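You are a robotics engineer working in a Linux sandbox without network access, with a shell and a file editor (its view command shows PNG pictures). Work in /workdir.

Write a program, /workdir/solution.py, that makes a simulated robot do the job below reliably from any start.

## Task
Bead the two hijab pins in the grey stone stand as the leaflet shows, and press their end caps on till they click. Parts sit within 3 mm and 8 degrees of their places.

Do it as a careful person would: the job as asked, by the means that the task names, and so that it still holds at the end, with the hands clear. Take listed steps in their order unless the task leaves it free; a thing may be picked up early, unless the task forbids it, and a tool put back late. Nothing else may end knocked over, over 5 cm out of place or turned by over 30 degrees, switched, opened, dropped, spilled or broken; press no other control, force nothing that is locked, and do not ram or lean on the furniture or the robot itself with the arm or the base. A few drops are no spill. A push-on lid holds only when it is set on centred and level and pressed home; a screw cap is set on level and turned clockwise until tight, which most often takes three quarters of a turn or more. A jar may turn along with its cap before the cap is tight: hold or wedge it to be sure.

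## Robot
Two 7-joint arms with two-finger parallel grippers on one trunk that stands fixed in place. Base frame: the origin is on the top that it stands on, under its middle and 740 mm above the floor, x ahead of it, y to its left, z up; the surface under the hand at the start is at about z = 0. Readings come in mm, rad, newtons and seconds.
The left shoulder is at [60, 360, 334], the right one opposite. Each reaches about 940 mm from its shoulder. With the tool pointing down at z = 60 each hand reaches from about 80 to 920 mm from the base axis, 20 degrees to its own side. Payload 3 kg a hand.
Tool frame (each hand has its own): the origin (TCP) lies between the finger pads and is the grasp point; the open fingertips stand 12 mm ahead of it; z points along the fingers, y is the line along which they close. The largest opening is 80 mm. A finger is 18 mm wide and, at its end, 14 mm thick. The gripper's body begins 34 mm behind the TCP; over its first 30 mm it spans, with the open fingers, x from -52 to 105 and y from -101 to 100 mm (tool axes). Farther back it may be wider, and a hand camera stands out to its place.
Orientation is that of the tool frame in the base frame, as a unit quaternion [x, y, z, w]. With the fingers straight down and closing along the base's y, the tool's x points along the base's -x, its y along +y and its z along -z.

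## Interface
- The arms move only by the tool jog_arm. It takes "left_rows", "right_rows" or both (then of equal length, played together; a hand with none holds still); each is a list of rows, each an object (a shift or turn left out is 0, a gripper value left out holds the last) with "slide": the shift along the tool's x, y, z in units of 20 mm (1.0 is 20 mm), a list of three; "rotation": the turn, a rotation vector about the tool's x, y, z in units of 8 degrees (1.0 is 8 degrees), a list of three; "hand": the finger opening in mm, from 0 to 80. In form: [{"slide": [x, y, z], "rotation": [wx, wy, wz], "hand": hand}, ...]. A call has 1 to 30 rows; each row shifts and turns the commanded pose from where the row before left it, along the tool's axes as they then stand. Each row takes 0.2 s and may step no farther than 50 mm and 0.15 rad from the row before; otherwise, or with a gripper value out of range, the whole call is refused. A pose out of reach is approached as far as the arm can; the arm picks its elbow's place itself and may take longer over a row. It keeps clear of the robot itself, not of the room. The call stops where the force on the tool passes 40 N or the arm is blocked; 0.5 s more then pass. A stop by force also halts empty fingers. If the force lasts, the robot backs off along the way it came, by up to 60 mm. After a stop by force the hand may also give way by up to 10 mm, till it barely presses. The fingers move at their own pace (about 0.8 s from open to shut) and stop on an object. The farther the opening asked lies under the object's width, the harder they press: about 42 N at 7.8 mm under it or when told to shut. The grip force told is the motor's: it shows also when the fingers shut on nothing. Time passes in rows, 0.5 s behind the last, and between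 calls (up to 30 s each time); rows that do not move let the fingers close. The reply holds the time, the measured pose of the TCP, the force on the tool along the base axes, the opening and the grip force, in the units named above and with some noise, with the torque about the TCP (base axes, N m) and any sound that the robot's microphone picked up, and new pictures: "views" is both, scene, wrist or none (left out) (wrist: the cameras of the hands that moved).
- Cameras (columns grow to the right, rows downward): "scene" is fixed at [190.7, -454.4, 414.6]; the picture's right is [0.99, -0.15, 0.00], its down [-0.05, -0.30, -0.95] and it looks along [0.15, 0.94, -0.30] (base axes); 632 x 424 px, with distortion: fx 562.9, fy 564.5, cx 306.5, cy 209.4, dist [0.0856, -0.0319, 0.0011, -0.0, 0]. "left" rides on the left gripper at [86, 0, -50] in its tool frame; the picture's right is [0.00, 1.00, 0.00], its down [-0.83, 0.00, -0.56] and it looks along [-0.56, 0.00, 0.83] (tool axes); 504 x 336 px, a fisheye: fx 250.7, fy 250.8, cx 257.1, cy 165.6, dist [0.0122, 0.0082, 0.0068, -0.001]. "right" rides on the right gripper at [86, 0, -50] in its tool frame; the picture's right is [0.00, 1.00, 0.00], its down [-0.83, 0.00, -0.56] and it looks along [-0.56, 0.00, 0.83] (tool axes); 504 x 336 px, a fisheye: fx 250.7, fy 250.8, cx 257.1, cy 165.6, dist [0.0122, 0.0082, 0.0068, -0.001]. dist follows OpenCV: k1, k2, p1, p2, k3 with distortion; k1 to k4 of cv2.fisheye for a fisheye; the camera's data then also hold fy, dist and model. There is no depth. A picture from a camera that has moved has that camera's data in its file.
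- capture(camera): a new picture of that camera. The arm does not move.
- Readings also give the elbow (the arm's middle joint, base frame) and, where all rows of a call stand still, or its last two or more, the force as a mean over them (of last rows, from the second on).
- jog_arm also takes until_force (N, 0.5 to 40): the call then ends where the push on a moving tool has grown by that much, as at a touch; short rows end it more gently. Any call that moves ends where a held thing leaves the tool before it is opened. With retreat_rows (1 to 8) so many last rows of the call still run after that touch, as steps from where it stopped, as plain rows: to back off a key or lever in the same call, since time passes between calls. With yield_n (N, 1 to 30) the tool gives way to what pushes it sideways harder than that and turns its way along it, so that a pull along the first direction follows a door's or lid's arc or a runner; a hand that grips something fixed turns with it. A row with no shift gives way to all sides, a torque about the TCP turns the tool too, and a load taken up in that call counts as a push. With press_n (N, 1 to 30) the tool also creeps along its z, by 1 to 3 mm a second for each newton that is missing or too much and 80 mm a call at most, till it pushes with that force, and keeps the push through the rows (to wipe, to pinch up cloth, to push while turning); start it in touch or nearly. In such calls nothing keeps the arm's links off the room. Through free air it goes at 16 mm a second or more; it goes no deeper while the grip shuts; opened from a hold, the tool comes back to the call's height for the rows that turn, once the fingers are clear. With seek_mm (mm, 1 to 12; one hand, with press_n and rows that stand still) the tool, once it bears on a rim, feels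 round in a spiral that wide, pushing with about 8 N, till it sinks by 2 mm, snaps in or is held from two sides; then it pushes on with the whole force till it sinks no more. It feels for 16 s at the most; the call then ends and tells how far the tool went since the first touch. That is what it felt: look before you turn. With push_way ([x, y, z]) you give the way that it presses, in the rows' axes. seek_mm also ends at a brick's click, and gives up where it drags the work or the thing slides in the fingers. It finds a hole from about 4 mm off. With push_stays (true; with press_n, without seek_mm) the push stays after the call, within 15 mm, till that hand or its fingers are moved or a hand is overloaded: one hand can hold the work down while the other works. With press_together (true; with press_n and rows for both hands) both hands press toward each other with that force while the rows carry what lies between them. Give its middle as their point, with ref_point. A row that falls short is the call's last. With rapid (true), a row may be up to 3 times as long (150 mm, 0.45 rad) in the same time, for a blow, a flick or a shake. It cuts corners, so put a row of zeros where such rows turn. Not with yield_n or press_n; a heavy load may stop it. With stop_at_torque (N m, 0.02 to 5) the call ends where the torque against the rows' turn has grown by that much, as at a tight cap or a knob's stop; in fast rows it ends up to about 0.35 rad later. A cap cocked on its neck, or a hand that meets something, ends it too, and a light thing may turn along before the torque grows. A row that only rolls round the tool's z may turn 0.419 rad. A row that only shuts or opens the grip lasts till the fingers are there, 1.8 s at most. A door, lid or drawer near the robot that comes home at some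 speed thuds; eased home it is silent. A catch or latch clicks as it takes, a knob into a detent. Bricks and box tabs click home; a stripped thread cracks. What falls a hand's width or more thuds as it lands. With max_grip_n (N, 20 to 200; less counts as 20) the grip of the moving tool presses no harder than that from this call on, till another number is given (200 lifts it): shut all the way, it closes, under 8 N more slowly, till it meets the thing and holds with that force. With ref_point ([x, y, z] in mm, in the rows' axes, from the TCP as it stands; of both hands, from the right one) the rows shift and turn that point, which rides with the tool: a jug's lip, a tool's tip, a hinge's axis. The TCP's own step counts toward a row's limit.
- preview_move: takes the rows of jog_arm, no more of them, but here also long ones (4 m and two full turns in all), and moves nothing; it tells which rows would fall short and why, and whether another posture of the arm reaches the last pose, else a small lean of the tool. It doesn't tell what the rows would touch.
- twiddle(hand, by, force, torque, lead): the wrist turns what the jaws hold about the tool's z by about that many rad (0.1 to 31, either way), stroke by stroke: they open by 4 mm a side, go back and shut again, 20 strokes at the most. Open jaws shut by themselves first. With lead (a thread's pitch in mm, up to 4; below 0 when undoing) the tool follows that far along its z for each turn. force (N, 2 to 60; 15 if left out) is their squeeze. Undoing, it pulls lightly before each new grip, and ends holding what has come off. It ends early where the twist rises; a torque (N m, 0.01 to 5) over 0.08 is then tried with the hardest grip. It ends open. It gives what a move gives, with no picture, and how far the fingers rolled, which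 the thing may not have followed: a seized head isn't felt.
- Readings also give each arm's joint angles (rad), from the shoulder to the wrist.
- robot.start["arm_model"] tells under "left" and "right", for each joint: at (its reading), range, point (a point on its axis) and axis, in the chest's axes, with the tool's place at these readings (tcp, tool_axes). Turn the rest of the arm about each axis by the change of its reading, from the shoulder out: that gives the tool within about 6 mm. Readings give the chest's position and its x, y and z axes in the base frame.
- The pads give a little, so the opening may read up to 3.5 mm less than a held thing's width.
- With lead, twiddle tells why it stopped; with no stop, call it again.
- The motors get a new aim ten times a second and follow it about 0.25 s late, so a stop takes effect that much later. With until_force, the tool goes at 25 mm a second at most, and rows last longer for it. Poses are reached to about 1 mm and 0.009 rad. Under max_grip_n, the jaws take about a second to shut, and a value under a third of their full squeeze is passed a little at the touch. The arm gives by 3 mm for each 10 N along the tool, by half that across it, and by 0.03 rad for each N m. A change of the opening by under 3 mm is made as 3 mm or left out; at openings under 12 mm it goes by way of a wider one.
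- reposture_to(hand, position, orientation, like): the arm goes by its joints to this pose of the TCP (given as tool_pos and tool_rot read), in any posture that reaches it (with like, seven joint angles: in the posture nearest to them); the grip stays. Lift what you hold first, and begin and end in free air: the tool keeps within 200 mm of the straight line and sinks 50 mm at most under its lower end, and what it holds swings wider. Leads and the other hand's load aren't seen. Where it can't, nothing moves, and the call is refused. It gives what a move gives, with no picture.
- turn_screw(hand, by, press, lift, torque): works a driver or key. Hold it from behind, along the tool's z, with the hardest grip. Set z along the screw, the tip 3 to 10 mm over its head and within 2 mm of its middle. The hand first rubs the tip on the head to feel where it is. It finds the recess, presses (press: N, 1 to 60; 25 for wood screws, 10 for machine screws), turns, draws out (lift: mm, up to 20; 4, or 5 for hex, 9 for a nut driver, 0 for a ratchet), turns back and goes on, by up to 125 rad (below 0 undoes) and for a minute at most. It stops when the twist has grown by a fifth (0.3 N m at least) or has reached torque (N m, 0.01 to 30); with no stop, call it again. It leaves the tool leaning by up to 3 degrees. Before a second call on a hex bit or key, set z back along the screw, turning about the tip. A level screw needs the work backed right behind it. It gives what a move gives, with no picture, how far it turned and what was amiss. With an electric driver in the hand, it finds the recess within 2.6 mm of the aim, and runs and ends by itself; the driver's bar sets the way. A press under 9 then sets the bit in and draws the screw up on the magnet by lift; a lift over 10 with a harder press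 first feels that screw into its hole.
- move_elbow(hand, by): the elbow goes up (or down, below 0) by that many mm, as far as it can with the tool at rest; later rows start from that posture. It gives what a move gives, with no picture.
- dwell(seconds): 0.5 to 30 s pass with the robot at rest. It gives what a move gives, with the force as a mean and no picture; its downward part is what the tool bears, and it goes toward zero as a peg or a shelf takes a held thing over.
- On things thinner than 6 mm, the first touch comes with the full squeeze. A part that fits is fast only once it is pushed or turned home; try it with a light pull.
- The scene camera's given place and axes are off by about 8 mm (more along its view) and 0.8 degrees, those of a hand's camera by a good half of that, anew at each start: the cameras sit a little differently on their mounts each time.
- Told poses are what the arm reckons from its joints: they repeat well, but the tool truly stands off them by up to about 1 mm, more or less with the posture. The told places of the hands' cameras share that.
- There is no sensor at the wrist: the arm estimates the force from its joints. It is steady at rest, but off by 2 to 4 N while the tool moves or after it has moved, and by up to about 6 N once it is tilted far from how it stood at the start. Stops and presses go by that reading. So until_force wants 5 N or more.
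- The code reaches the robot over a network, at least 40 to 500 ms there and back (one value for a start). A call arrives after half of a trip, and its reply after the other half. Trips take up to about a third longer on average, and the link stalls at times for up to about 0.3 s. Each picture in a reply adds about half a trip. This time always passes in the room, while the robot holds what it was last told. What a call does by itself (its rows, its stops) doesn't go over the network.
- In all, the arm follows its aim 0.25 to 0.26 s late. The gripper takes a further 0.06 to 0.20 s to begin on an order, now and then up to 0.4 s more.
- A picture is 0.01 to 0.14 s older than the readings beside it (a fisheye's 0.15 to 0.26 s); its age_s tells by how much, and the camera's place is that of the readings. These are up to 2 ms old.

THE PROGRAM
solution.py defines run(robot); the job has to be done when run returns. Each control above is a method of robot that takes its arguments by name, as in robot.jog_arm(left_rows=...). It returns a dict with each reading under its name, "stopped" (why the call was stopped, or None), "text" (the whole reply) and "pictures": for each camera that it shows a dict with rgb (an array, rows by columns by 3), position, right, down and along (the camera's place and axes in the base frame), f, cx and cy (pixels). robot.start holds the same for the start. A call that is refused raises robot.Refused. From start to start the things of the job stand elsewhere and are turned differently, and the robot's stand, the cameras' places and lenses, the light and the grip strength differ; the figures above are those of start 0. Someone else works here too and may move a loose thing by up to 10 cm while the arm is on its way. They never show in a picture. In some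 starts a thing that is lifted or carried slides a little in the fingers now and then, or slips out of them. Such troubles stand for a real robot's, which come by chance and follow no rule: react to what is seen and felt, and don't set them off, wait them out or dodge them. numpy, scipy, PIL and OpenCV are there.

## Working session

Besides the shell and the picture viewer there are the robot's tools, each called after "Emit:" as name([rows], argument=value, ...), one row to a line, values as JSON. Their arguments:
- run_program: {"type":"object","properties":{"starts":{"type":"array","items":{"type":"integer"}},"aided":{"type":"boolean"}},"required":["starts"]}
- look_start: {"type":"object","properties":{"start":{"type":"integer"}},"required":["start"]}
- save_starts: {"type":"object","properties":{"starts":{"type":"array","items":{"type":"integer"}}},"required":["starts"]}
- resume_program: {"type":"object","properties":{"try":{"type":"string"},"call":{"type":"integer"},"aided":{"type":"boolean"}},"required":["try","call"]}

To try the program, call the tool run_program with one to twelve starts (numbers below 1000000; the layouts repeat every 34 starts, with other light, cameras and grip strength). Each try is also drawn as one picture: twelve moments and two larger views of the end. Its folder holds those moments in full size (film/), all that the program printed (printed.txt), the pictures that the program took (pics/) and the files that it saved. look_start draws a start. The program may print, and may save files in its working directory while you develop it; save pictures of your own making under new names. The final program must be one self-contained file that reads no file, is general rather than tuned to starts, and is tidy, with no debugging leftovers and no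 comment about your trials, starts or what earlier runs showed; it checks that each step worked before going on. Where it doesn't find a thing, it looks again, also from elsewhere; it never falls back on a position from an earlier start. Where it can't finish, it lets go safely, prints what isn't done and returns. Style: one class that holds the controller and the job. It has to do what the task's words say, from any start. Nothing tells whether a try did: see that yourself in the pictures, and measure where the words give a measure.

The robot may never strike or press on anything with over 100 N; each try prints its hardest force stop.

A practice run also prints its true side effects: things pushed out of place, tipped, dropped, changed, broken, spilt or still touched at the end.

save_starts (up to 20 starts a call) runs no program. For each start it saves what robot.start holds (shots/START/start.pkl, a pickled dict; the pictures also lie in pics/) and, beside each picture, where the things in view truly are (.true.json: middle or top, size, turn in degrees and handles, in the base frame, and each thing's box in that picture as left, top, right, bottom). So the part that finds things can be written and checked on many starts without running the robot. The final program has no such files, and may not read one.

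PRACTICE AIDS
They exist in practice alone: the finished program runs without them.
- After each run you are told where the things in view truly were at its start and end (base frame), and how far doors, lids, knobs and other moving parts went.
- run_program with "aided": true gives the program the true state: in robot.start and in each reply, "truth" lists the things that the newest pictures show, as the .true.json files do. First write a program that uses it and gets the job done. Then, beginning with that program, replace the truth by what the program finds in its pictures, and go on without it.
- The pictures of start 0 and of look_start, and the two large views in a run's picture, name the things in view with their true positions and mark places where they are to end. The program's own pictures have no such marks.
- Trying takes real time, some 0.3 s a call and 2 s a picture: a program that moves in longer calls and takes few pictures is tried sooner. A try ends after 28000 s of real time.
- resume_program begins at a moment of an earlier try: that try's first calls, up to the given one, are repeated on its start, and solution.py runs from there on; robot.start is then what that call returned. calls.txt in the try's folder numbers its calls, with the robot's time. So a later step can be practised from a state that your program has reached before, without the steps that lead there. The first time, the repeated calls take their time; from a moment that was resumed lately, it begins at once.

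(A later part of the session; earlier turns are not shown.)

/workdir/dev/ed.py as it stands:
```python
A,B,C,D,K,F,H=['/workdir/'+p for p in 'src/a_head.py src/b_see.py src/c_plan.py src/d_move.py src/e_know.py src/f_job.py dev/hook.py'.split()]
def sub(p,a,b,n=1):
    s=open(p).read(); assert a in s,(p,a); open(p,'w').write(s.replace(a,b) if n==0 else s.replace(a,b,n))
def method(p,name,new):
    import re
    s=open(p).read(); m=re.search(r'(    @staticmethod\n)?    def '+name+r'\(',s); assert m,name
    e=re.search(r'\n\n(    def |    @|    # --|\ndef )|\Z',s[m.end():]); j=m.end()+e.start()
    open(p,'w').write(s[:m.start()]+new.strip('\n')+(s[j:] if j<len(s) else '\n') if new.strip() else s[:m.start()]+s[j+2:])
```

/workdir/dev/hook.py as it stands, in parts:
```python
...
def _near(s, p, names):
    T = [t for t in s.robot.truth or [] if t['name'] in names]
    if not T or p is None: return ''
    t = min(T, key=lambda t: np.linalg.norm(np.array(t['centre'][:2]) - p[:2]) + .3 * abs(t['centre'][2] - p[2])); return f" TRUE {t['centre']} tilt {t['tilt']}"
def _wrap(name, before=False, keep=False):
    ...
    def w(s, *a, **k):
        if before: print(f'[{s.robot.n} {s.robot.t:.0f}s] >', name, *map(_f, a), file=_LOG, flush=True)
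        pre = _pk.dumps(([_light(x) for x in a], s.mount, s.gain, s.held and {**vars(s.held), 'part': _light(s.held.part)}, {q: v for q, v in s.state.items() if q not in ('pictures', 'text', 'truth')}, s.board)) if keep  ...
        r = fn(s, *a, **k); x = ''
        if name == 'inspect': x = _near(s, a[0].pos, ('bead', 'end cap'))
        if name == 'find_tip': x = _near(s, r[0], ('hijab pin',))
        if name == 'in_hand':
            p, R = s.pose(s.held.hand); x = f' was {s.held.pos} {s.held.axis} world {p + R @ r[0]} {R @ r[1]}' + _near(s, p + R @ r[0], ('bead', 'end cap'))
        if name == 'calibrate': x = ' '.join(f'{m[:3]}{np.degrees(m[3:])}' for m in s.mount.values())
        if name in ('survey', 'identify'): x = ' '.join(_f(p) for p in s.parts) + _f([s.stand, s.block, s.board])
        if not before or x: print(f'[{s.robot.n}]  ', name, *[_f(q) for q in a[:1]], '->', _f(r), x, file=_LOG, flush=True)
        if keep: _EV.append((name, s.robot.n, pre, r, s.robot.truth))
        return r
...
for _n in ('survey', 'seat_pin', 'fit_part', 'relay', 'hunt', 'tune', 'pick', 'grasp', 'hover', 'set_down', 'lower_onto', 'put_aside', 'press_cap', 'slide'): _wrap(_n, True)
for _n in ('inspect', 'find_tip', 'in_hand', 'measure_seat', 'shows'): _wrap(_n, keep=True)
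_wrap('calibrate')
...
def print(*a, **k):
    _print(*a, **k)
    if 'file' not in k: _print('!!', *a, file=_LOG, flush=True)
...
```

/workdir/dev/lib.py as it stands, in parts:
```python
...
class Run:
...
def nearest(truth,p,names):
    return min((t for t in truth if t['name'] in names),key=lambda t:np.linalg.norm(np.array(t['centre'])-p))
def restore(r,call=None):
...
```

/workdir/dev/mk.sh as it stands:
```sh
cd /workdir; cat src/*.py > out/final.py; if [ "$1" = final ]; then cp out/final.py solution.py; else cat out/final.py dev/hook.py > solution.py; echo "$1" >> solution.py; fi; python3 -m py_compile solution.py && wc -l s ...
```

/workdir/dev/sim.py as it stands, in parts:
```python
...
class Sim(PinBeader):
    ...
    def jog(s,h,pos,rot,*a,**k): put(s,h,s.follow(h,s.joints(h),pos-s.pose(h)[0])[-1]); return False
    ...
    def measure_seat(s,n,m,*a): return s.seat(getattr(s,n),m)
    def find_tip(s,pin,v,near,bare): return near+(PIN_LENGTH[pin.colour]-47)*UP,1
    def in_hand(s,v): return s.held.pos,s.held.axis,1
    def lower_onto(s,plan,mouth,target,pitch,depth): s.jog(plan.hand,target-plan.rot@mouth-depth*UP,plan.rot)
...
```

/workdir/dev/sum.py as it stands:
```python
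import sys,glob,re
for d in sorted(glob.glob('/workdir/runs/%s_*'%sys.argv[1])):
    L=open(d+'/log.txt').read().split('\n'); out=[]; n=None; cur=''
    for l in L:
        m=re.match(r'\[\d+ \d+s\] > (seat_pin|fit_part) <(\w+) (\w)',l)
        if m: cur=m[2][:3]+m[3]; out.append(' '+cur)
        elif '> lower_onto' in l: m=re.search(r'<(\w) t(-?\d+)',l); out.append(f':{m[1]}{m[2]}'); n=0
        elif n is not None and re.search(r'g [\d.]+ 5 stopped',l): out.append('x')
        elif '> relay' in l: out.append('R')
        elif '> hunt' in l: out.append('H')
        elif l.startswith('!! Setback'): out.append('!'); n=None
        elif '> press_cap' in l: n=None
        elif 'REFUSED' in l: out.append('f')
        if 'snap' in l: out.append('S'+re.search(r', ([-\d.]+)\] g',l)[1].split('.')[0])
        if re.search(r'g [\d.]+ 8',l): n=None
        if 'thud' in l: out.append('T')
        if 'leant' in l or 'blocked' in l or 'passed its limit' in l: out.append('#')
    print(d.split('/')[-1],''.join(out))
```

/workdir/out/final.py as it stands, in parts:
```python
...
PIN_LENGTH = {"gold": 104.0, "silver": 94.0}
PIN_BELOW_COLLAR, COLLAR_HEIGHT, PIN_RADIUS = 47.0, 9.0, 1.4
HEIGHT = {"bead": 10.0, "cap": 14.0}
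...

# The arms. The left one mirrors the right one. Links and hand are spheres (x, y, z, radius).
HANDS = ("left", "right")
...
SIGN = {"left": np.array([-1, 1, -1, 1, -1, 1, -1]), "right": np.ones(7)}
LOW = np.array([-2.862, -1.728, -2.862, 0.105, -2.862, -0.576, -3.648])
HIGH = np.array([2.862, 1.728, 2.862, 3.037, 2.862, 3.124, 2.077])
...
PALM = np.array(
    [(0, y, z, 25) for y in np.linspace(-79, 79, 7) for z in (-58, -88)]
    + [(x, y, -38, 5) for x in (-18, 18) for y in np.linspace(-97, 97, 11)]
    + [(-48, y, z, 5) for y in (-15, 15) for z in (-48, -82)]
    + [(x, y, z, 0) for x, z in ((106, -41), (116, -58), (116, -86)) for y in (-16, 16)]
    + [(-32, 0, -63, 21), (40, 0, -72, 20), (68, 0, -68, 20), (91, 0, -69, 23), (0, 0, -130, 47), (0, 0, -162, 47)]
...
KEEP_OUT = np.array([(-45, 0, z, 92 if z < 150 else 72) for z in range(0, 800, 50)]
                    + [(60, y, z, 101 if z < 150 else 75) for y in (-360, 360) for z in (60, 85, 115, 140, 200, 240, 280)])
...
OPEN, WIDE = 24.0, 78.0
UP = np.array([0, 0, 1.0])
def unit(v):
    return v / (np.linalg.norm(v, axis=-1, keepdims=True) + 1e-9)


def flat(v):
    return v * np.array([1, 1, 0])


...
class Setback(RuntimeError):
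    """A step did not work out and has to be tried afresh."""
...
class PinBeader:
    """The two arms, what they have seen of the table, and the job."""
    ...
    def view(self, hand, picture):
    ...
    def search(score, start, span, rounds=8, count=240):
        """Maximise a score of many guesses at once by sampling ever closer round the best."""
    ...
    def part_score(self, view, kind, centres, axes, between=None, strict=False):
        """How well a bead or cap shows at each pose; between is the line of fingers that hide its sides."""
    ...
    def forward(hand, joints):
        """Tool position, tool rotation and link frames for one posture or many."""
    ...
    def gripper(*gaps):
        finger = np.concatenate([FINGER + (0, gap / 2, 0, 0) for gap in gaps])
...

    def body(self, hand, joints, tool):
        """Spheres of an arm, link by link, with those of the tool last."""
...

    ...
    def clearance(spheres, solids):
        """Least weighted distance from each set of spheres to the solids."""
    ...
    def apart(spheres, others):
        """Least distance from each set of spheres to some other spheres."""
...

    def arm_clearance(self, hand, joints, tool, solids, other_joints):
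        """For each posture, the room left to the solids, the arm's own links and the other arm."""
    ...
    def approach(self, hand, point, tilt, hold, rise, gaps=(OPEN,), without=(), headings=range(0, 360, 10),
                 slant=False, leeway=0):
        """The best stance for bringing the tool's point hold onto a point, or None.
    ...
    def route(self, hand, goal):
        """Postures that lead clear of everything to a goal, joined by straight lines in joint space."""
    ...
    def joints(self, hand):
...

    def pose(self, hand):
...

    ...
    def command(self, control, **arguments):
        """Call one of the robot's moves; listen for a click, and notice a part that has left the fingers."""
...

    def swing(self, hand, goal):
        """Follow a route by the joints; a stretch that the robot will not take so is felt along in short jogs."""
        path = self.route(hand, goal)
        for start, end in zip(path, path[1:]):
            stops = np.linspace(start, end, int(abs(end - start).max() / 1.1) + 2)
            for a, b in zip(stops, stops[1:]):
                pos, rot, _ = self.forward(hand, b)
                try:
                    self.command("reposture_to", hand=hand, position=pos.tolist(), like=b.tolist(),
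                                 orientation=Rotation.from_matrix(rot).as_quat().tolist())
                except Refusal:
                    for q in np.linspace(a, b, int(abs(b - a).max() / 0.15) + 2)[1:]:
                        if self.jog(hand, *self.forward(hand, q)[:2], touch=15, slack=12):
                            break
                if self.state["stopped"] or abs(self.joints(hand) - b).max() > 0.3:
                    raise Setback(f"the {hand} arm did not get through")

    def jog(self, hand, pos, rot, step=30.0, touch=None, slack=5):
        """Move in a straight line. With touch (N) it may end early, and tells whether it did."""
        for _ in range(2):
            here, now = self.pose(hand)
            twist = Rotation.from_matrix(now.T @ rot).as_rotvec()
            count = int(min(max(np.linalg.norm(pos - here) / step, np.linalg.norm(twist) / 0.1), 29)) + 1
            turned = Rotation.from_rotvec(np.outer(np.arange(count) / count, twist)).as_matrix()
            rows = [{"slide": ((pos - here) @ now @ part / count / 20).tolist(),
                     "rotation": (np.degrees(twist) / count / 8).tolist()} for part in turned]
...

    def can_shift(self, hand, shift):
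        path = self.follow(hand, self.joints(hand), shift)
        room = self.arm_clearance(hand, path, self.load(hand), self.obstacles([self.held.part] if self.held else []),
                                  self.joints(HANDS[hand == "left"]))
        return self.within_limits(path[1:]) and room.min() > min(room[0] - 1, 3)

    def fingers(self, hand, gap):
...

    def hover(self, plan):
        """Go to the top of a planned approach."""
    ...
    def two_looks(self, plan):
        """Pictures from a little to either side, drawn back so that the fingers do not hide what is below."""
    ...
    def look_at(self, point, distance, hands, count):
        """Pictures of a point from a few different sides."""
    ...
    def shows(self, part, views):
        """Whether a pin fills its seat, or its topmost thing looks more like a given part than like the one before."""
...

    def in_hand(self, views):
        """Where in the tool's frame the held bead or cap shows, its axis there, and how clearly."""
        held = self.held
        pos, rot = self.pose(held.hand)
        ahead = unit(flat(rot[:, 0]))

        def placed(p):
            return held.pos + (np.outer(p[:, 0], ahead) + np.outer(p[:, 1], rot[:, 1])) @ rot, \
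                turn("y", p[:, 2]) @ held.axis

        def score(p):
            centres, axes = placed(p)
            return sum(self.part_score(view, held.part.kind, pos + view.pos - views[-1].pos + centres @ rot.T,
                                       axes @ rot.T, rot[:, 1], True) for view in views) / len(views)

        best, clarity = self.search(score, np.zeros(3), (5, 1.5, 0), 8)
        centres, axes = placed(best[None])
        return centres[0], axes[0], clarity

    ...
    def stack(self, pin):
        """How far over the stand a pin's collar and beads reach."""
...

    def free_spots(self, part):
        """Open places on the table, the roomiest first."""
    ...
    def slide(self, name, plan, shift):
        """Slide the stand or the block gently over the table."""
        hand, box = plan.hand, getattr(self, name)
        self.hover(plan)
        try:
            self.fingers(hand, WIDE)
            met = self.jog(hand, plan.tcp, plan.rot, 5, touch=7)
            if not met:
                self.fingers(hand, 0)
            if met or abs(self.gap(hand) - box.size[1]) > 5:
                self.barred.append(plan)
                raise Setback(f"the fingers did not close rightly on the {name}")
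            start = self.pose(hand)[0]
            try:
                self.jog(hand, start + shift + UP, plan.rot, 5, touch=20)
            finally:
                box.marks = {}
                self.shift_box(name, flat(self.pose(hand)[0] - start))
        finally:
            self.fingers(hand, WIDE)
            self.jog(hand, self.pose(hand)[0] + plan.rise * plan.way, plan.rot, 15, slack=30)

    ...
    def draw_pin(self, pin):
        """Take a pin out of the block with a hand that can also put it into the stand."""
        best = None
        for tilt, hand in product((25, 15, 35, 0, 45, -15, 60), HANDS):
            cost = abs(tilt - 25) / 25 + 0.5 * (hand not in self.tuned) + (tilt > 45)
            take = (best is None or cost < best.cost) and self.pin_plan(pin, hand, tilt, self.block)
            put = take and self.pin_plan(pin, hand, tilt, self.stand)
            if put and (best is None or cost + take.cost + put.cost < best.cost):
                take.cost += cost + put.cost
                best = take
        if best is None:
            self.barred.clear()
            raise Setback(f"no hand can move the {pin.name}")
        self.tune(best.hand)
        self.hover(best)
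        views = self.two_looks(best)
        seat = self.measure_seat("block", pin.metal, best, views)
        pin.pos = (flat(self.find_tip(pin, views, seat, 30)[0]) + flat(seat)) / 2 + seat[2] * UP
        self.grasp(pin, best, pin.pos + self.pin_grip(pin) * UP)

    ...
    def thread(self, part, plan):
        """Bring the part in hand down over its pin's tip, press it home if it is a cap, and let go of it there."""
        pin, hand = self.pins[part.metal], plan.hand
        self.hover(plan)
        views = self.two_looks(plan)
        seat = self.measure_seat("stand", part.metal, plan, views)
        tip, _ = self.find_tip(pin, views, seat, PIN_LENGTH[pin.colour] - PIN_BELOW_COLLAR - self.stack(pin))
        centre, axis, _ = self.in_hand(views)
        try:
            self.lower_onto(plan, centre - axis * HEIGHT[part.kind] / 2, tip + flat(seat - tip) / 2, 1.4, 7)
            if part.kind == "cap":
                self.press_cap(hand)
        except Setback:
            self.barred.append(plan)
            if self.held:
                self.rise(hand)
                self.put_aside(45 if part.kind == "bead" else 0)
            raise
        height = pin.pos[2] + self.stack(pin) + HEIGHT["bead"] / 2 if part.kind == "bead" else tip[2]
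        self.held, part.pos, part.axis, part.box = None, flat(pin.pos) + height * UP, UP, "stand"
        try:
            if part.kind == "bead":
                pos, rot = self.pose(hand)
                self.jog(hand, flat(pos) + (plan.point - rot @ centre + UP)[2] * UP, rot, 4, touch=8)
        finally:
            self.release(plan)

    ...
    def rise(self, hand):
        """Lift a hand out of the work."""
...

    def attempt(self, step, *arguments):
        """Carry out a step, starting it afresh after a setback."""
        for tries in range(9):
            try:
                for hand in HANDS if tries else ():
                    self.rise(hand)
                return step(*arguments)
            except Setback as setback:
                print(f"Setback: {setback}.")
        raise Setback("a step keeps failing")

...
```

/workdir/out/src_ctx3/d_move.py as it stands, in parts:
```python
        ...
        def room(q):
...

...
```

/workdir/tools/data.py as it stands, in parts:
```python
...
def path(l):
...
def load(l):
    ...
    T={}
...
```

```bash
cd /workdir; python3 dev/sum.py 030; cat > dev/rep.py <<'EOF'
import sys; sys.path.insert(0,'/workdir/dev')
from lib import *
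dev=[]
for d in sorted(glob.glob('/workdir/runs/%s_*'%sys.argv[1])):
    r=Run(d.split('/')[-1])
    for n,name,k,q0,q1,text in r.rep:
        if name!='reposture_to': continue
        h=k['hand']; o=HANDS[h=='left']; a=np.array(q0[h]); like=np.array(k['like'])
        if q1 is not None: dev.append(abs(q1[h]-like).max())
        if q1 is None or dev[-1]>.2:
            b=restore(r,max(n,min(r.snap))); q=np.linspace(a,like,30); pos=b.forward(h,q)[0]; L=b.body(h,q,b.gripper(24)); front=np.concatenate(L[3:],1)
            line=np.linalg.norm(np.cross(pos-pos[0],unit(pos[-1]-pos[0])),axis=1).max()
            print(r.name[4:],n,h[0],'REFUSED' if q1 is None else 'off',a,'->',like,'' if q1 is None else q1[h]-like,pos[0].round(),pos[-1].round(),f'line{line:.0f} sink{min(pos[0,2],pos[-1,2])-pos[:,2].min():.0f} keep{b.apart(front,KEEP_OUT).min():.0f} room{b.clearance(np.concatenate(L[2:],1),np.array(b.room[1:])).min():.0f} all{b.arm_clearance(h,q,b.gripper(24),np.array(b.room),np.array(q0[o])).min():.0f}')
print(len(dev),np.percentile(dev,[50,90,99,100]))
EOF
python3 dev/rep.py 030
```

```text
030_start16  golp:r25x silp:r15x greb:r25 blub:r25 whib:r35 pinb:r25 redb:l25 blab:r15 whib:r25 golc:l45S9 silc:l35xS7
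030_start22  golp:r15x silpf! silp:l35x greb:r25 blub:l45 whib:l35 pinb:l45 redb:l35 blab:l45xxxxxxxx whib:l35 golcRf:l35xS13 silc:l35xS16
030_start23  golpf! golpf! golpf! golp:l35x! golp:l-15x silp:l25x greb:l25 blub:l25 whib:l25 pinb:l25 redb:l25 blab:l25 whib:l25 golc:l35xS11 silc:l35xS8
030_start32  golp:r25x silp:r25xxx grebH:l35 blub:l25 whib:l25 pinb:l25 redb:l25 blab:r35 whib:r25 golc:l35xS9 silc:l35xS9
start22 138 l REFUSED [ 1.21  0.2  -1.28  2.74  0.54  1.73 -0.34] -> [ 1.46  0.91 -1.75  2.84  0.81  1.9  -0.26]  [214. 286. 179.] [219. 362. 173.] line16 sink8 keep21 room29 all13
start22 446 l REFUSED [-0.07  0.19  0.12  2.7   1.91 -0.2  -2.44] -> [-0.09  0.23  0.09  2.62  1.32  0.14 -1.65]  [387. 461.  85.] [479. 414.  76.] line8 sink0 keep145 room45 all45
start23 68 l REFUSED [-0.38 -0.99  0.8   2.58 -2.74 -0.53  0.47] -> [-0.34 -0.42  0.51  2.49 -1.69  0.27 -0.01]  [360. 206. 367.] [570. 246. 401.] line67 sink0 keep38 room138 all38
start23 76 l REFUSED [-1.06 -0.81  1.03  2.38 -1.84 -0.22  0.42] -> [-0.86 -0.44  0.69  2.54 -1.78  0.03 -0.26]  [570. 245. 401.] [556. 385. 341.] line21 sink0 keep77 room85 all77
start23 81 l REFUSED [-1.2  -0.57  0.98  2.44 -2.08 -0.15  0.16] -> [-0.22 -0.01  0.1   2.63 -1.02  0.73 -0.84]  [556. 386. 341.] [465. 472. 155.] line47 sink0 keep160 room13 all13
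start23 309 l off [ 0.47  0.   -0.62  2.4   0.67  1.28 -0.26] -> [ 0.25  0.03 -0.4   2.45  0.1   1.08 -0.47] [ 0.21  0.01 -0.21 -0.    0.01  0.   -0.01] [470. 313. 224.] [448. 406. 172.] line7 sink0 keep228 room29 all27
start32 227 l off [ 0.04 -0.05  0.04  2.8   0.15  0.82  0.13] -> [0.68 0.   0.08 2.54 0.12 1.03 0.16] [-0.3  0.   0.3 -0.   0.   0.  -0. ] [342. 323. 106.] [312.  99. 156.] line23 sink0 keep109 room69 all50
start32 428 l off [ 0.5  -0.06  0.02  2.76 -0.27  0.98 -0.23] -> [ 1.27 -0.05 -0.12  2.68 -0.6   0.99 -0.49] [-0.23  0.    0.23  0.    0.01 -0.01 -0.  ] [313. 253. 120.] [258.  91. 145.] line12 sink0 keep57 room57 all35
354 [0.02 0.06 0.16 0.3 ]
```

```bash
cd /workdir; for s in 14 19 28; do grep -B1 " 20\( \|$\)" runs/028_start$s/log.txt | grep "g 5[0-9]\|g 6[0-9]" | cut -c1-110; done; awk '/seat_pin <gold/,/seat_pin <silver/' runs/030_start23/log.txt | grep -B8 -A6 "fell short" | cut -c1-260; awk '/fit_part <black/,/shows/' runs/030_start22/log.txt | grep "find_tip\|in_hand\|lower_onto\|stopped" | cut -c1-210 | sed 's/stopped in.*//'
```

```text
    .396 jog l [313.  353.8  38. ] F [1.3, 0.6, 5.1] g 55.2 
    .397 jog l [320.  349.   37.7] F [5.3, 0.0, -0.8] g 55.2 20 stopped in row 4 (left hand): the force on the
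    .405 jog l [319.3 348.7  38.8] F [2.1, 0.2, 0.8] g 55.2 
    .406 jog l [321.7 348.8  38.9] F [4.4, -0.1, 0.6] g 55.2 20 stopped in row 2 (left hand): the force on the
    .414 jog l [322.2 349.9  38. ] F [2.2, 0.8, 0.7] g 55.2 
    .415 jog l [366.3 325.6  38.1] F [-2.2, 1.6, 0.5] g 55.2 20
    .444 jog l [366.  325.2  37.2] F [-0.1, 0.6, 0.6] g 55.2 
    .445 jog l [312.9 352.9  36.9] F [4.2, -1.1, 0.9] g 55.2 20
    .116 jog l [295.2 330.7  38.8] F [-2.6, 1.0, -0.2] g 55.0 
    .117 jog l [329.3 295.5  38.9] F [-2.1, 3.8, -4.1] g 55.0 20
    .161 jog l [329.2 296.   38.5] F [-0.1, 0.0, 1.5] g 55.0 
    .162 jog l [295.1 330.8  38.8] F [0.5, -3.5, 2.1] g 55.0 20
    .418 jog l [295.9 330.1  38. ] F [-1.9, 0.5, -0.3] g 55.0 
    .419 jog l [318.5 219.2  37.9] F [-3.5, 6.6, -1.0] g 55.0 20
    .450 jog l [317.7 219.5  38.2] F [-2.0, -0.1, -0.4] g 55.0 
    .451 jog l [294.9 332.2  38.8] F [-1.1, -2.3, -0.6] g 55.0 20
    .353 jog r [209.1 182.4  35.9] F [-1.3, 0.3, -0.2] g 59.9 
    .354 jog r [240.8 143.1  36.3] F [-0.1, 2.0, -1.5] g 59.9 20
    .387 jog r [240.7 143.5  36.6] F [-0.4, -0.9, 0.5] g 59.9 
    .388 jog r [209.  182.9  37.5] F [-0.2, -0.1, -1.0] g 59.9 20
    .83 jog l [574.  400.7 358.1] F [-1.0, -1.2, 0.9] g 2.5 15
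    .84 jog l [575.9 415.4 347.7] F [0.2, -0.7, 1.9] g 2.5 15
    .85 jog l [571.  432.4 323.8] F [-0.5, 0.2, 0.8] g 2.5 15
    .86 jog l [558.2 446.7 288.5] F [0.7, 0.0, 1.6] g 2.5 15
    .87 jog l [538.5 459.6 245.1] F [-0.2, 0.4, 1.2] g 2.5 15
    .88 jog l [506.  467.3 198.9] F [0.7, 0.2, 1.1] g 2.5 15
    .89 jog l [487.9 468.6 182.5] F [0.4, 1.2, 1.0] g 2.5 15 left hand out of reach, approached as far as the arm can: row 2 (row 2: joint 5, 6 at its end (1 is at the sho
    .90 jog l [479.4 469.8 175.9] F [0.2, 0.0, 1.6] g 2.5 15 left hand out of reach, approached as far as the arm can: row 1 (row 1: joint 5, 6 at its end (1 is at the sho
!! Setback: the left hand fell short of its aim.
[90 149s] > seat_pin <gold pin [294.1 217.   50. ] >
[90 149s] > hover <l t35 h20 c1.3 p[294. 217.  88.] y0>
    .91 rep l [411.5 303.6 171.1] F [-0.3, 0.9, 2.1] g 2.5 
    .92 rep l [292.9 215.6 155.2] F [0.0, 0.1, 1.1] g 2.5 
    .93 jog l [273.6 209.3 155.2] F [0.3, 0.2, 0.3] g 2.5 
    .96 jog l [266.2 228.  154.8] F [-1.2, -2.1, 0.9] g 2.5 
[341]   find_tip <silver pin [241.1 416.3  52. ] > -> ([238.73 410.96  99.  ] 0.37)  TRUE [240.0, 416.0, 52.0] tilt 0
[341]   in_hand (<v> <v>) -> ([-5.36  0.09 10.18] [ 0.71  0.01 -0.71] 0.66)  was [-5.7  -0.    9.84] [ 0.71  0.01 -0.71] world [271.77 418.84 133.47] [-0.01 -0.01  1.  ] TRUE [273.0, 419.0, 134.0] tilt 2
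[341 477s] > lower_onto <l t45 h220 c1.0 p[241. 416.  86.] y0> [-8.89  0.06 13.72] [239.34 413.16  99.  ] 1.40 7
    .344 jog l [243.  414.7 114.7] F [-1.9, -2.3, 2.8] g 13.8 5 
    .353 jog l [241.5 414.3 114.7] F [-3.2, 0.6, 1.9] g 13.8 5 
    .359 jog l [243.  416.2 114.6] F [-3.5, -1.5, 1.6] g 13.8 5 
    .363 jog l [240.8 416.7 114.7] F [-1.4, -1.8, 1.3] g 13.8 5 
    .367 jog l [242.7 413.7 114.6] F [-2.0, -0.6, 2.1] g 13.8 5 
    .371 jog l [240.1 415.5 114.7] F [0.5, -2.6, 0.6] g 13.8 5 
    .379 jog l [243.7 414.6 114.5] F [-3.7, -2.9, 1.7] g 13.8 5 
    .383 jog l [241.5 413.  114.6] F [-3.9, 0.3, 2.6] g 13.8 5 
```

```bash
cd /workdir; cat > dev/err.py <<'EOF'
import sys; sys.path.insert(0,'/workdir/dev')
from lib import *
T=[];I=[]
for d in sorted(sum((glob.glob('/workdir/runs/%s_*'%p) for p in sys.argv[1:]),[])):
    r=Run(d.split('/')[-1])
    for n,call,pre,res,truth in r.ev:
        if n not in('find_tip','in_hand') or not truth: continue
        a,mount,gain,held,state,board=pickle.loads(pre)
        if n=='find_tip':
            P=[t for t in truth if t['name']=='hijab pin']
            if not P: continue
            t=min(P,key=lambda t:np.linalg.norm((t['centre']-res[0])[:2])); c=np.array(t['centre'])
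            if np.linalg.norm((c-a[2])[:2])>15: continue
            e=[np.linalg.norm((x-c)[:2]) for x in (res[0],a[2],(res[0]+a[2])/2)]; T.append(e+[np.linalg.norm((res[0]-a[2])[:2])])
            if e[0]>3: print('tip',r.name,call,np.array(e),round(res[1],2),a[3],t['tilt'])
        else:
            r.b.state=state; p,R=r.b.pose(held['hand']); nom=p+R@held['pos']; est=p+R@res[0]
            t=nearest(truth,nom,('bead','end cap')); c=np.array(t['centre']); F=np.array([unit(flat(R[:,0])),R[:,1],UP])
            if np.linalg.norm(c-nom)>15: continue
            I.append(np.r_[F@(c-nom),F@(c-est),t['tilt']])
            if np.linalg.norm(c-nom)>2.7 or np.linalg.norm(c-est)>2.5 or t['tilt']>6: print('hand',r.name,call,held['part'].colour,held['part'].kind,I[-1],round(res[2],2))
T=np.array(T);I=np.array(I); print(len(T),'tip,seat,mean,tip-seat',np.percentile(T,[50,90,99,100],axis=0)); print(len(I),I.mean(0),I.std(0))
EOF
python3 dev/err.py 027 028 030
```

```text
hand 027_start21 325 black bead [ 3.06 -0.03  0.3   0.91  1.63  0.3   0.  ] 0.54
hand 027_start23 348 black bead [ -0.61   0.24  -0.1   -0.74  -0.31  -0.09 180.  ] 0.61
tip 028_start22 206 [3.17 1.51 2.34] 0.31 38.0 0
hand 028_start26 336 red bead [ 0.79 -0.19 -3.7  -2.04 -0.46 -3.7   1.  ] 0.66
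tip 030_start22 341 [5.2  0.65 2.92] 0.37 18.0 0
tip 030_start23 174 [3.1  1.54 2.27] 0.31 30 0
301 tip,seat,mean,tip-seat [[0.96 0.83 0.86 0.48]
 [1.79 1.53 1.53 1.2 ]
 [2.71 2.2  2.33 1.87]
 [5.2  2.6  2.92 4.56]]
208 [ 0.   -0.05  0.06 -0.18 -0.11  0.06  1.18] [ 0.77  0.32  0.47  0.85  0.76  0.47 12.44]
```

```bash
cd /workdir; cat > /tmp/t.py <<'EOF'
import sys; sys.path.insert(0,'/workdir/dev')
from lib import *
X=[]
for d in sorted(sum((glob.glob('/workdir/runs/%s_*'%p) for p in ('027','028','030')),[])):
    r=Run(d.split('/')[-1]); last=None
    for n,call,pre,res,truth in r.ev:
        if n not in('find_tip','in_hand') or not truth: continue
        a,mount,gain,held,state,board=pickle.loads(pre)
        if n=='find_tip':
            P=[t for t in truth if t['name']=='hijab pin']; last=None
            if P:
                c=np.array(min(P,key=lambda t:np.linalg.norm((t['centre']-res[0])[:2]))['centre'])
                if np.linalg.norm((c-a[2])[:2])<15: last=(res[0]-c,a[2]-c)
        elif last:
            r.b.state=state; p,R=r.b.pose(held['hand']); nom=p+R@held['pos']; est=p+R@res[0]
            c=np.array(nearest(truth,nom,('bead','end cap'))['centre']); F=np.array([unit(flat(R[:,0])),R[:,1]])
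            if np.linalg.norm(c-nom)<15: X.append([F@(nom-c),F@(est-c),F@last[0],F@last[1],[held['part'].kind=='cap']*2])
X=np.array(X)
for cap in (0,1):
  Y=X[X[:,4,0]==cap]; print('cap' if cap else 'bead',len(Y))
  for w in (0,.3,.6,1):
    print(w,*[np.sqrt((((1-w)*Y[:,0]+w*Y[:,1]-(v*Y[:,2]+(1-v)*Y[:,3]))**2).mean(0)) for v in (0,.5,1)], ((1-w)*Y[:,0]+w*Y[:,1]-Y[:,3]).mean(0))
EOF
python3 /tmp/t.py
```

```text
bead 161
0 [0.91 0.74] [0.92 0.79] [1.   0.94] [-0.1   0.12]
0.3 [0.75 0.61] [0.74 0.65] [0.83 0.82] [-0.    0.13]
0.6 [0.65 0.54] [0.63 0.57] [0.72 0.73] [0.09 0.14]
1 [0.68 0.57] [0.64 0.57] [0.71 0.71] [0.22 0.15]
cap 47
0 [0.87 0.72] [0.89 0.69] [0.97 0.72] [-0.26 -0.04]
0.3 [0.79 0.65] [0.82 0.61] [0.92 0.64] [-0.34  0.  ]
0.6 [0.79 0.63] [0.83 0.6 ] [0.94 0.63] [-0.43  0.05]
1 [0.9  0.72] [0.95 0.69] [1.06 0.71] [-0.54  0.11]
```

```bash
cd /workdir; cat > /tmp/e6.py <<'EOF'
import sys; sys.path.insert(0,'/workdir/dev')
from ed import *
sub(A,"-2.862, -0.576, -3.648])","-2.862, 0.1, -3.648])")
sub(A,"# The arms. The left one mirrors the right one. Links and hand are spheres (x, y, z, radius).","# The arms. The left one mirrors the right one, and the wrists are never bent back past straight.\n# Links and hand are spheres (x, y, z, radius).")
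method(C,'follow','''
    def follow(self, hand, joints, shift, twist=0 * UP):
        """The postures through which the arm passes when it is jogged by a shift and a twist."""
        count = int(max(np.linalg.norm(shift) / 12, np.linalg.norm(twist) / 0.05)) + 1
        path = [joints]
        for _ in range(count):
            pos, rot, _ = self.forward(hand, path[-1] + 1e-4 * np.eye(8, 7, -1))
            jacobian = np.c_[(pos[1:] - pos[0]) / 1000, Rotation.from_matrix(rot[1:] @ rot[0].T).as_rotvec()].T / 1e-4
            path.append(path[-1] + np.linalg.pinv(jacobian) @ np.r_[shift / 1000, twist] / count)
        return np.array(path)
''')
method(D,'swing','''
    def swing(self, hand, goal):
        """Follow a route by the joints."""
        path = self.route(hand, goal)
        for start, end in zip(path, path[1:]):
            stops = np.linspace(start, end, int(abs(end - start).max() / 1.1) + 2)
            for a, b in zip(stops, stops[1:]):
                pos, rot, _ = self.forward(hand, b)
                try:
                    self.command("reposture_to", hand=hand, position=pos.tolist(), like=b.tolist(),
                                 orientation=Rotation.from_matrix(rot).as_quat().tolist())
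                except Refusal:
                    self.feel_along(hand, a, b)
                meant, reached = (np.concatenate(self.body(hand, q, PALM)[2:]) for q in (b, self.joints(hand)))
                if self.state["stopped"] or abs(reached - meant).max() > 35:
                    raise Setback(f"the {hand} arm did not get through")

    def feel_along(self, hand, start, end):
        """Jog along a stretch that the robot will not take by the joints, for as long as each step is clear."""
        for q in np.linspace(start, end, int(abs(end - start).max() / 0.15) + 2)[1:]:
            (here, now), (pos, rot, _) = self.pose(hand), self.forward(hand, q)
            clear = self.can_shift(hand, pos - here, Rotation.from_matrix(rot @ now.T).as_rotvec())
            if not clear or abs(self.joints(hand) - q).max() > 0.45 or self.jog(hand, pos, rot, touch=15, slack=12):
                return
''')
sub(D,"def can_shift(self, hand, shift):\n        path = self.follow(hand, self.joints(hand), shift)",'def can_shift(self, hand, shift, twist=0 * UP):\n        """Whether a jog from the present pose keeps clear of everything and within the joints\' limits."""\n        path = self.follow(hand, self.joints(hand), shift, twist)')
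sub(F,"self.jog(hand, start + shift + UP, plan.rot, 5, touch=20)","self.jog(hand, start + shift + 4 * UP, plan.rot, 5, touch=32)")
sub(F,'''        views = self.two_looks(best)
        seat = self.measure_seat("block", pin.metal, best, views)
        pin.pos = (flat(self.find_tip(pin, views, seat, 30)[0]) + flat(seat)) / 2 + seat[2] * UP
''','''        pin.pos = self.measure_seat("block", pin.metal, best, self.two_looks(best))
''')
sub(F,'''        seat = self.measure_seat("stand", part.metal, plan, views)
        tip, _ = self.find_tip(pin, views, seat, PIN_LENGTH[pin.colour] - PIN_BELOW_COLLAR - self.stack(pin))
        centre, axis, _ = self.in_hand(views)
''','''        tip = self.measure_seat("stand", part.metal, plan, views) + (PIN_LENGTH[pin.colour] - PIN_BELOW_COLLAR) * UP
        centre = self.in_hand(views)
''')
sub(F,"self.lower_onto(plan, centre - axis * HEIGHT[part.kind] / 2, tip + flat(seat - tip) / 2, 1.4, 7)","self.lower_onto(plan, centre - self.held.axis * HEIGHT[part.kind] / 2, tip, 1.4, 7)")
method(K,'in_hand','''
    def in_hand(self, views):
        """Where the held bead or cap is in the tool's frame: between where it was taken and where it shows."""
        held = self.held
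        pos, rot = self.pose(held.hand)
        across = np.array([unit(flat(rot[:, 0])), rot[:, 1]])

        def score(offsets):
            centres = pos + rot @ held.pos + offsets @ across
            return sum(self.part_score(view, held.part.kind, centres + view.pos - views[-1].pos,
                                       rot @ held.axis + 0 * centres, rot[:, 1], True) for view in views)

        return held.pos + 0.6 * np.clip(self.search(score, np.zeros(2), (5, 1.5))[0], -5, 5) @ across @ rot
''')
sub(H,"world {p + R @ r[0]} {R @ r[1]}' + _near(s, p + R @ r[0],","world {p + R @ r}' + _near(s, p + R @ r,")
sub(H,"        if name == 'find_tip': x = _near(s, r[0], ('hijab pin',))\n","        if name == 'measure_seat': x = _near(s, r, ('hijab pin',))\n")
sub(H,"('inspect', 'find_tip', 'in_hand'","('inspect', 'in_hand'")
sub('/workdir/dev/sim.py',"return s.held.pos,s.held.axis,1","return s.held.pos")
sub(F,"for tries in range(9):","for tries in range(12):")
EOF
python3 /tmp/e6.py; sh dev/mk.sh; export OMP_NUM_THREADS=1; (timeout 570 python3 dev/sim.py 0 2 4 6 8 10 12 14 16 18 20 22 > /tmp/s0 & timeout 570 python3 dev/sim.py 1 3 5 7 9 11 13 15 17 19 21 23 > /tmp/s1; wait); cat /tmp/s0 /tmp/s1 | sort -n | cut -c1-220
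```

```text
1643 solution.py
0 10 3.2/10 R[359 336]r20y0w0
1 10 3.8/15
2 9 1.9/9
3 13 4.8/17
4 15 3.6/13 R[178 407]l52y0w0
5 13 7.0/27
6 12 3.1/8
7 15 8.1/26 R[156 431]l52y-30w0
8 13 5.4/18
9 21 9.9/20 R[518 233]r45y0w0
10 15 2.8/16 R[416 433]l20y0w0 R[426 482]l20y0w0 R[209 356]r-10y0w0
11 18 6.0/24 R[126 445]l52y-30w0
12 12 2.9/11
13 15 4.4/16 R[579 275]l39y0w0 R[526 350]l20y0w0 R[199 360]r-29y0w0
14 28 5.8/17 Sstand[ 44. -23.]l45 R[160 386]l52y30w2 Sstand[-44.  24.]l45
15 8 3.0/14
16 12 3.5/16
17 10 4.7/14
18 28 6.3/24 R[316  52]l10y0w0
19 64 12.0/26 R[321 395]l20y0w0 Sstand[ 34. -36.]l45 R[155 440]l52y0w2 Sstand[-34.  37.]l45 Sstand[  22. -113.]l60 R[167 369]l52y30w0 Sstand[-20. 115.]l60
20 11 1.3/11
21 12 5.4/17
22 52 5.2/19 R[181 502]l33y-30w5
23 12 6.7/19
```

```bash
cd /workdir; cat > dev/droppin.py <<'EOF'
_rng=np.random.default_rng()
def _work(s):
    s.attempt(s.survey)
    for pin in s.parts[:2]:
      try:
        s.draw_pin(pin); h=s.held.hand; mode=_rng.choice(['free','free','block','stand','between'])
        if mode!='block':
            spots=s.free_spots(pin)[:25]
            spot={'free':spots[_rng.integers(len(spots))],'stand':flat(s.seat(s.stand,pin.metal))+_rng.normal(0,15,3)*(1,1,0),'between':(s.stand.pos+s.block.pos)/2}[mode]
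            plan=s.approach(h,spot+_rng.choice([160,160,220])*UP,s.held.tilt,0*UP,1,without=[pin])
            if plan: s.hover(plan)
        else: s.jog(h,s.pose(h)[0]+_rng.normal(0,8,3)*(1,1,0),s.pose(h)[1])
        spot=flat(s.pose(h)[0]); z=s.pose(h)[0][2]; s.held=None; s.fingers(h,OPEN); pin.pos=None; s.rise(h)
        V=s.look_at(spot,290,[h,HANDS[h=='left']],3)
        T=[t for t in s.robot.truth if t['name']=='hijab pin']
        print('DROP',pin.name,mode,z.round(),spot[:2].round(),[v.idx for v in V],T,file=_LOG)
        T=[t for t in T if t['tilt']>5 and abs(max(t['size'])-PIN_LENGTH[pin.colour])<4]
        if T:
            V=s.look_at(np.array(T[0]['centre']),150,[h,HANDS[h=='left']],2); print('CLOSE',[v.idx for v in V],file=_LOG)
      except Setback as e: print('skip',e,file=_LOG)
PinBeader.work=_work
EOF
sh dev/mk.sh "$(cat dev/droppin.py)"
```

```text
1663 solution.py
```

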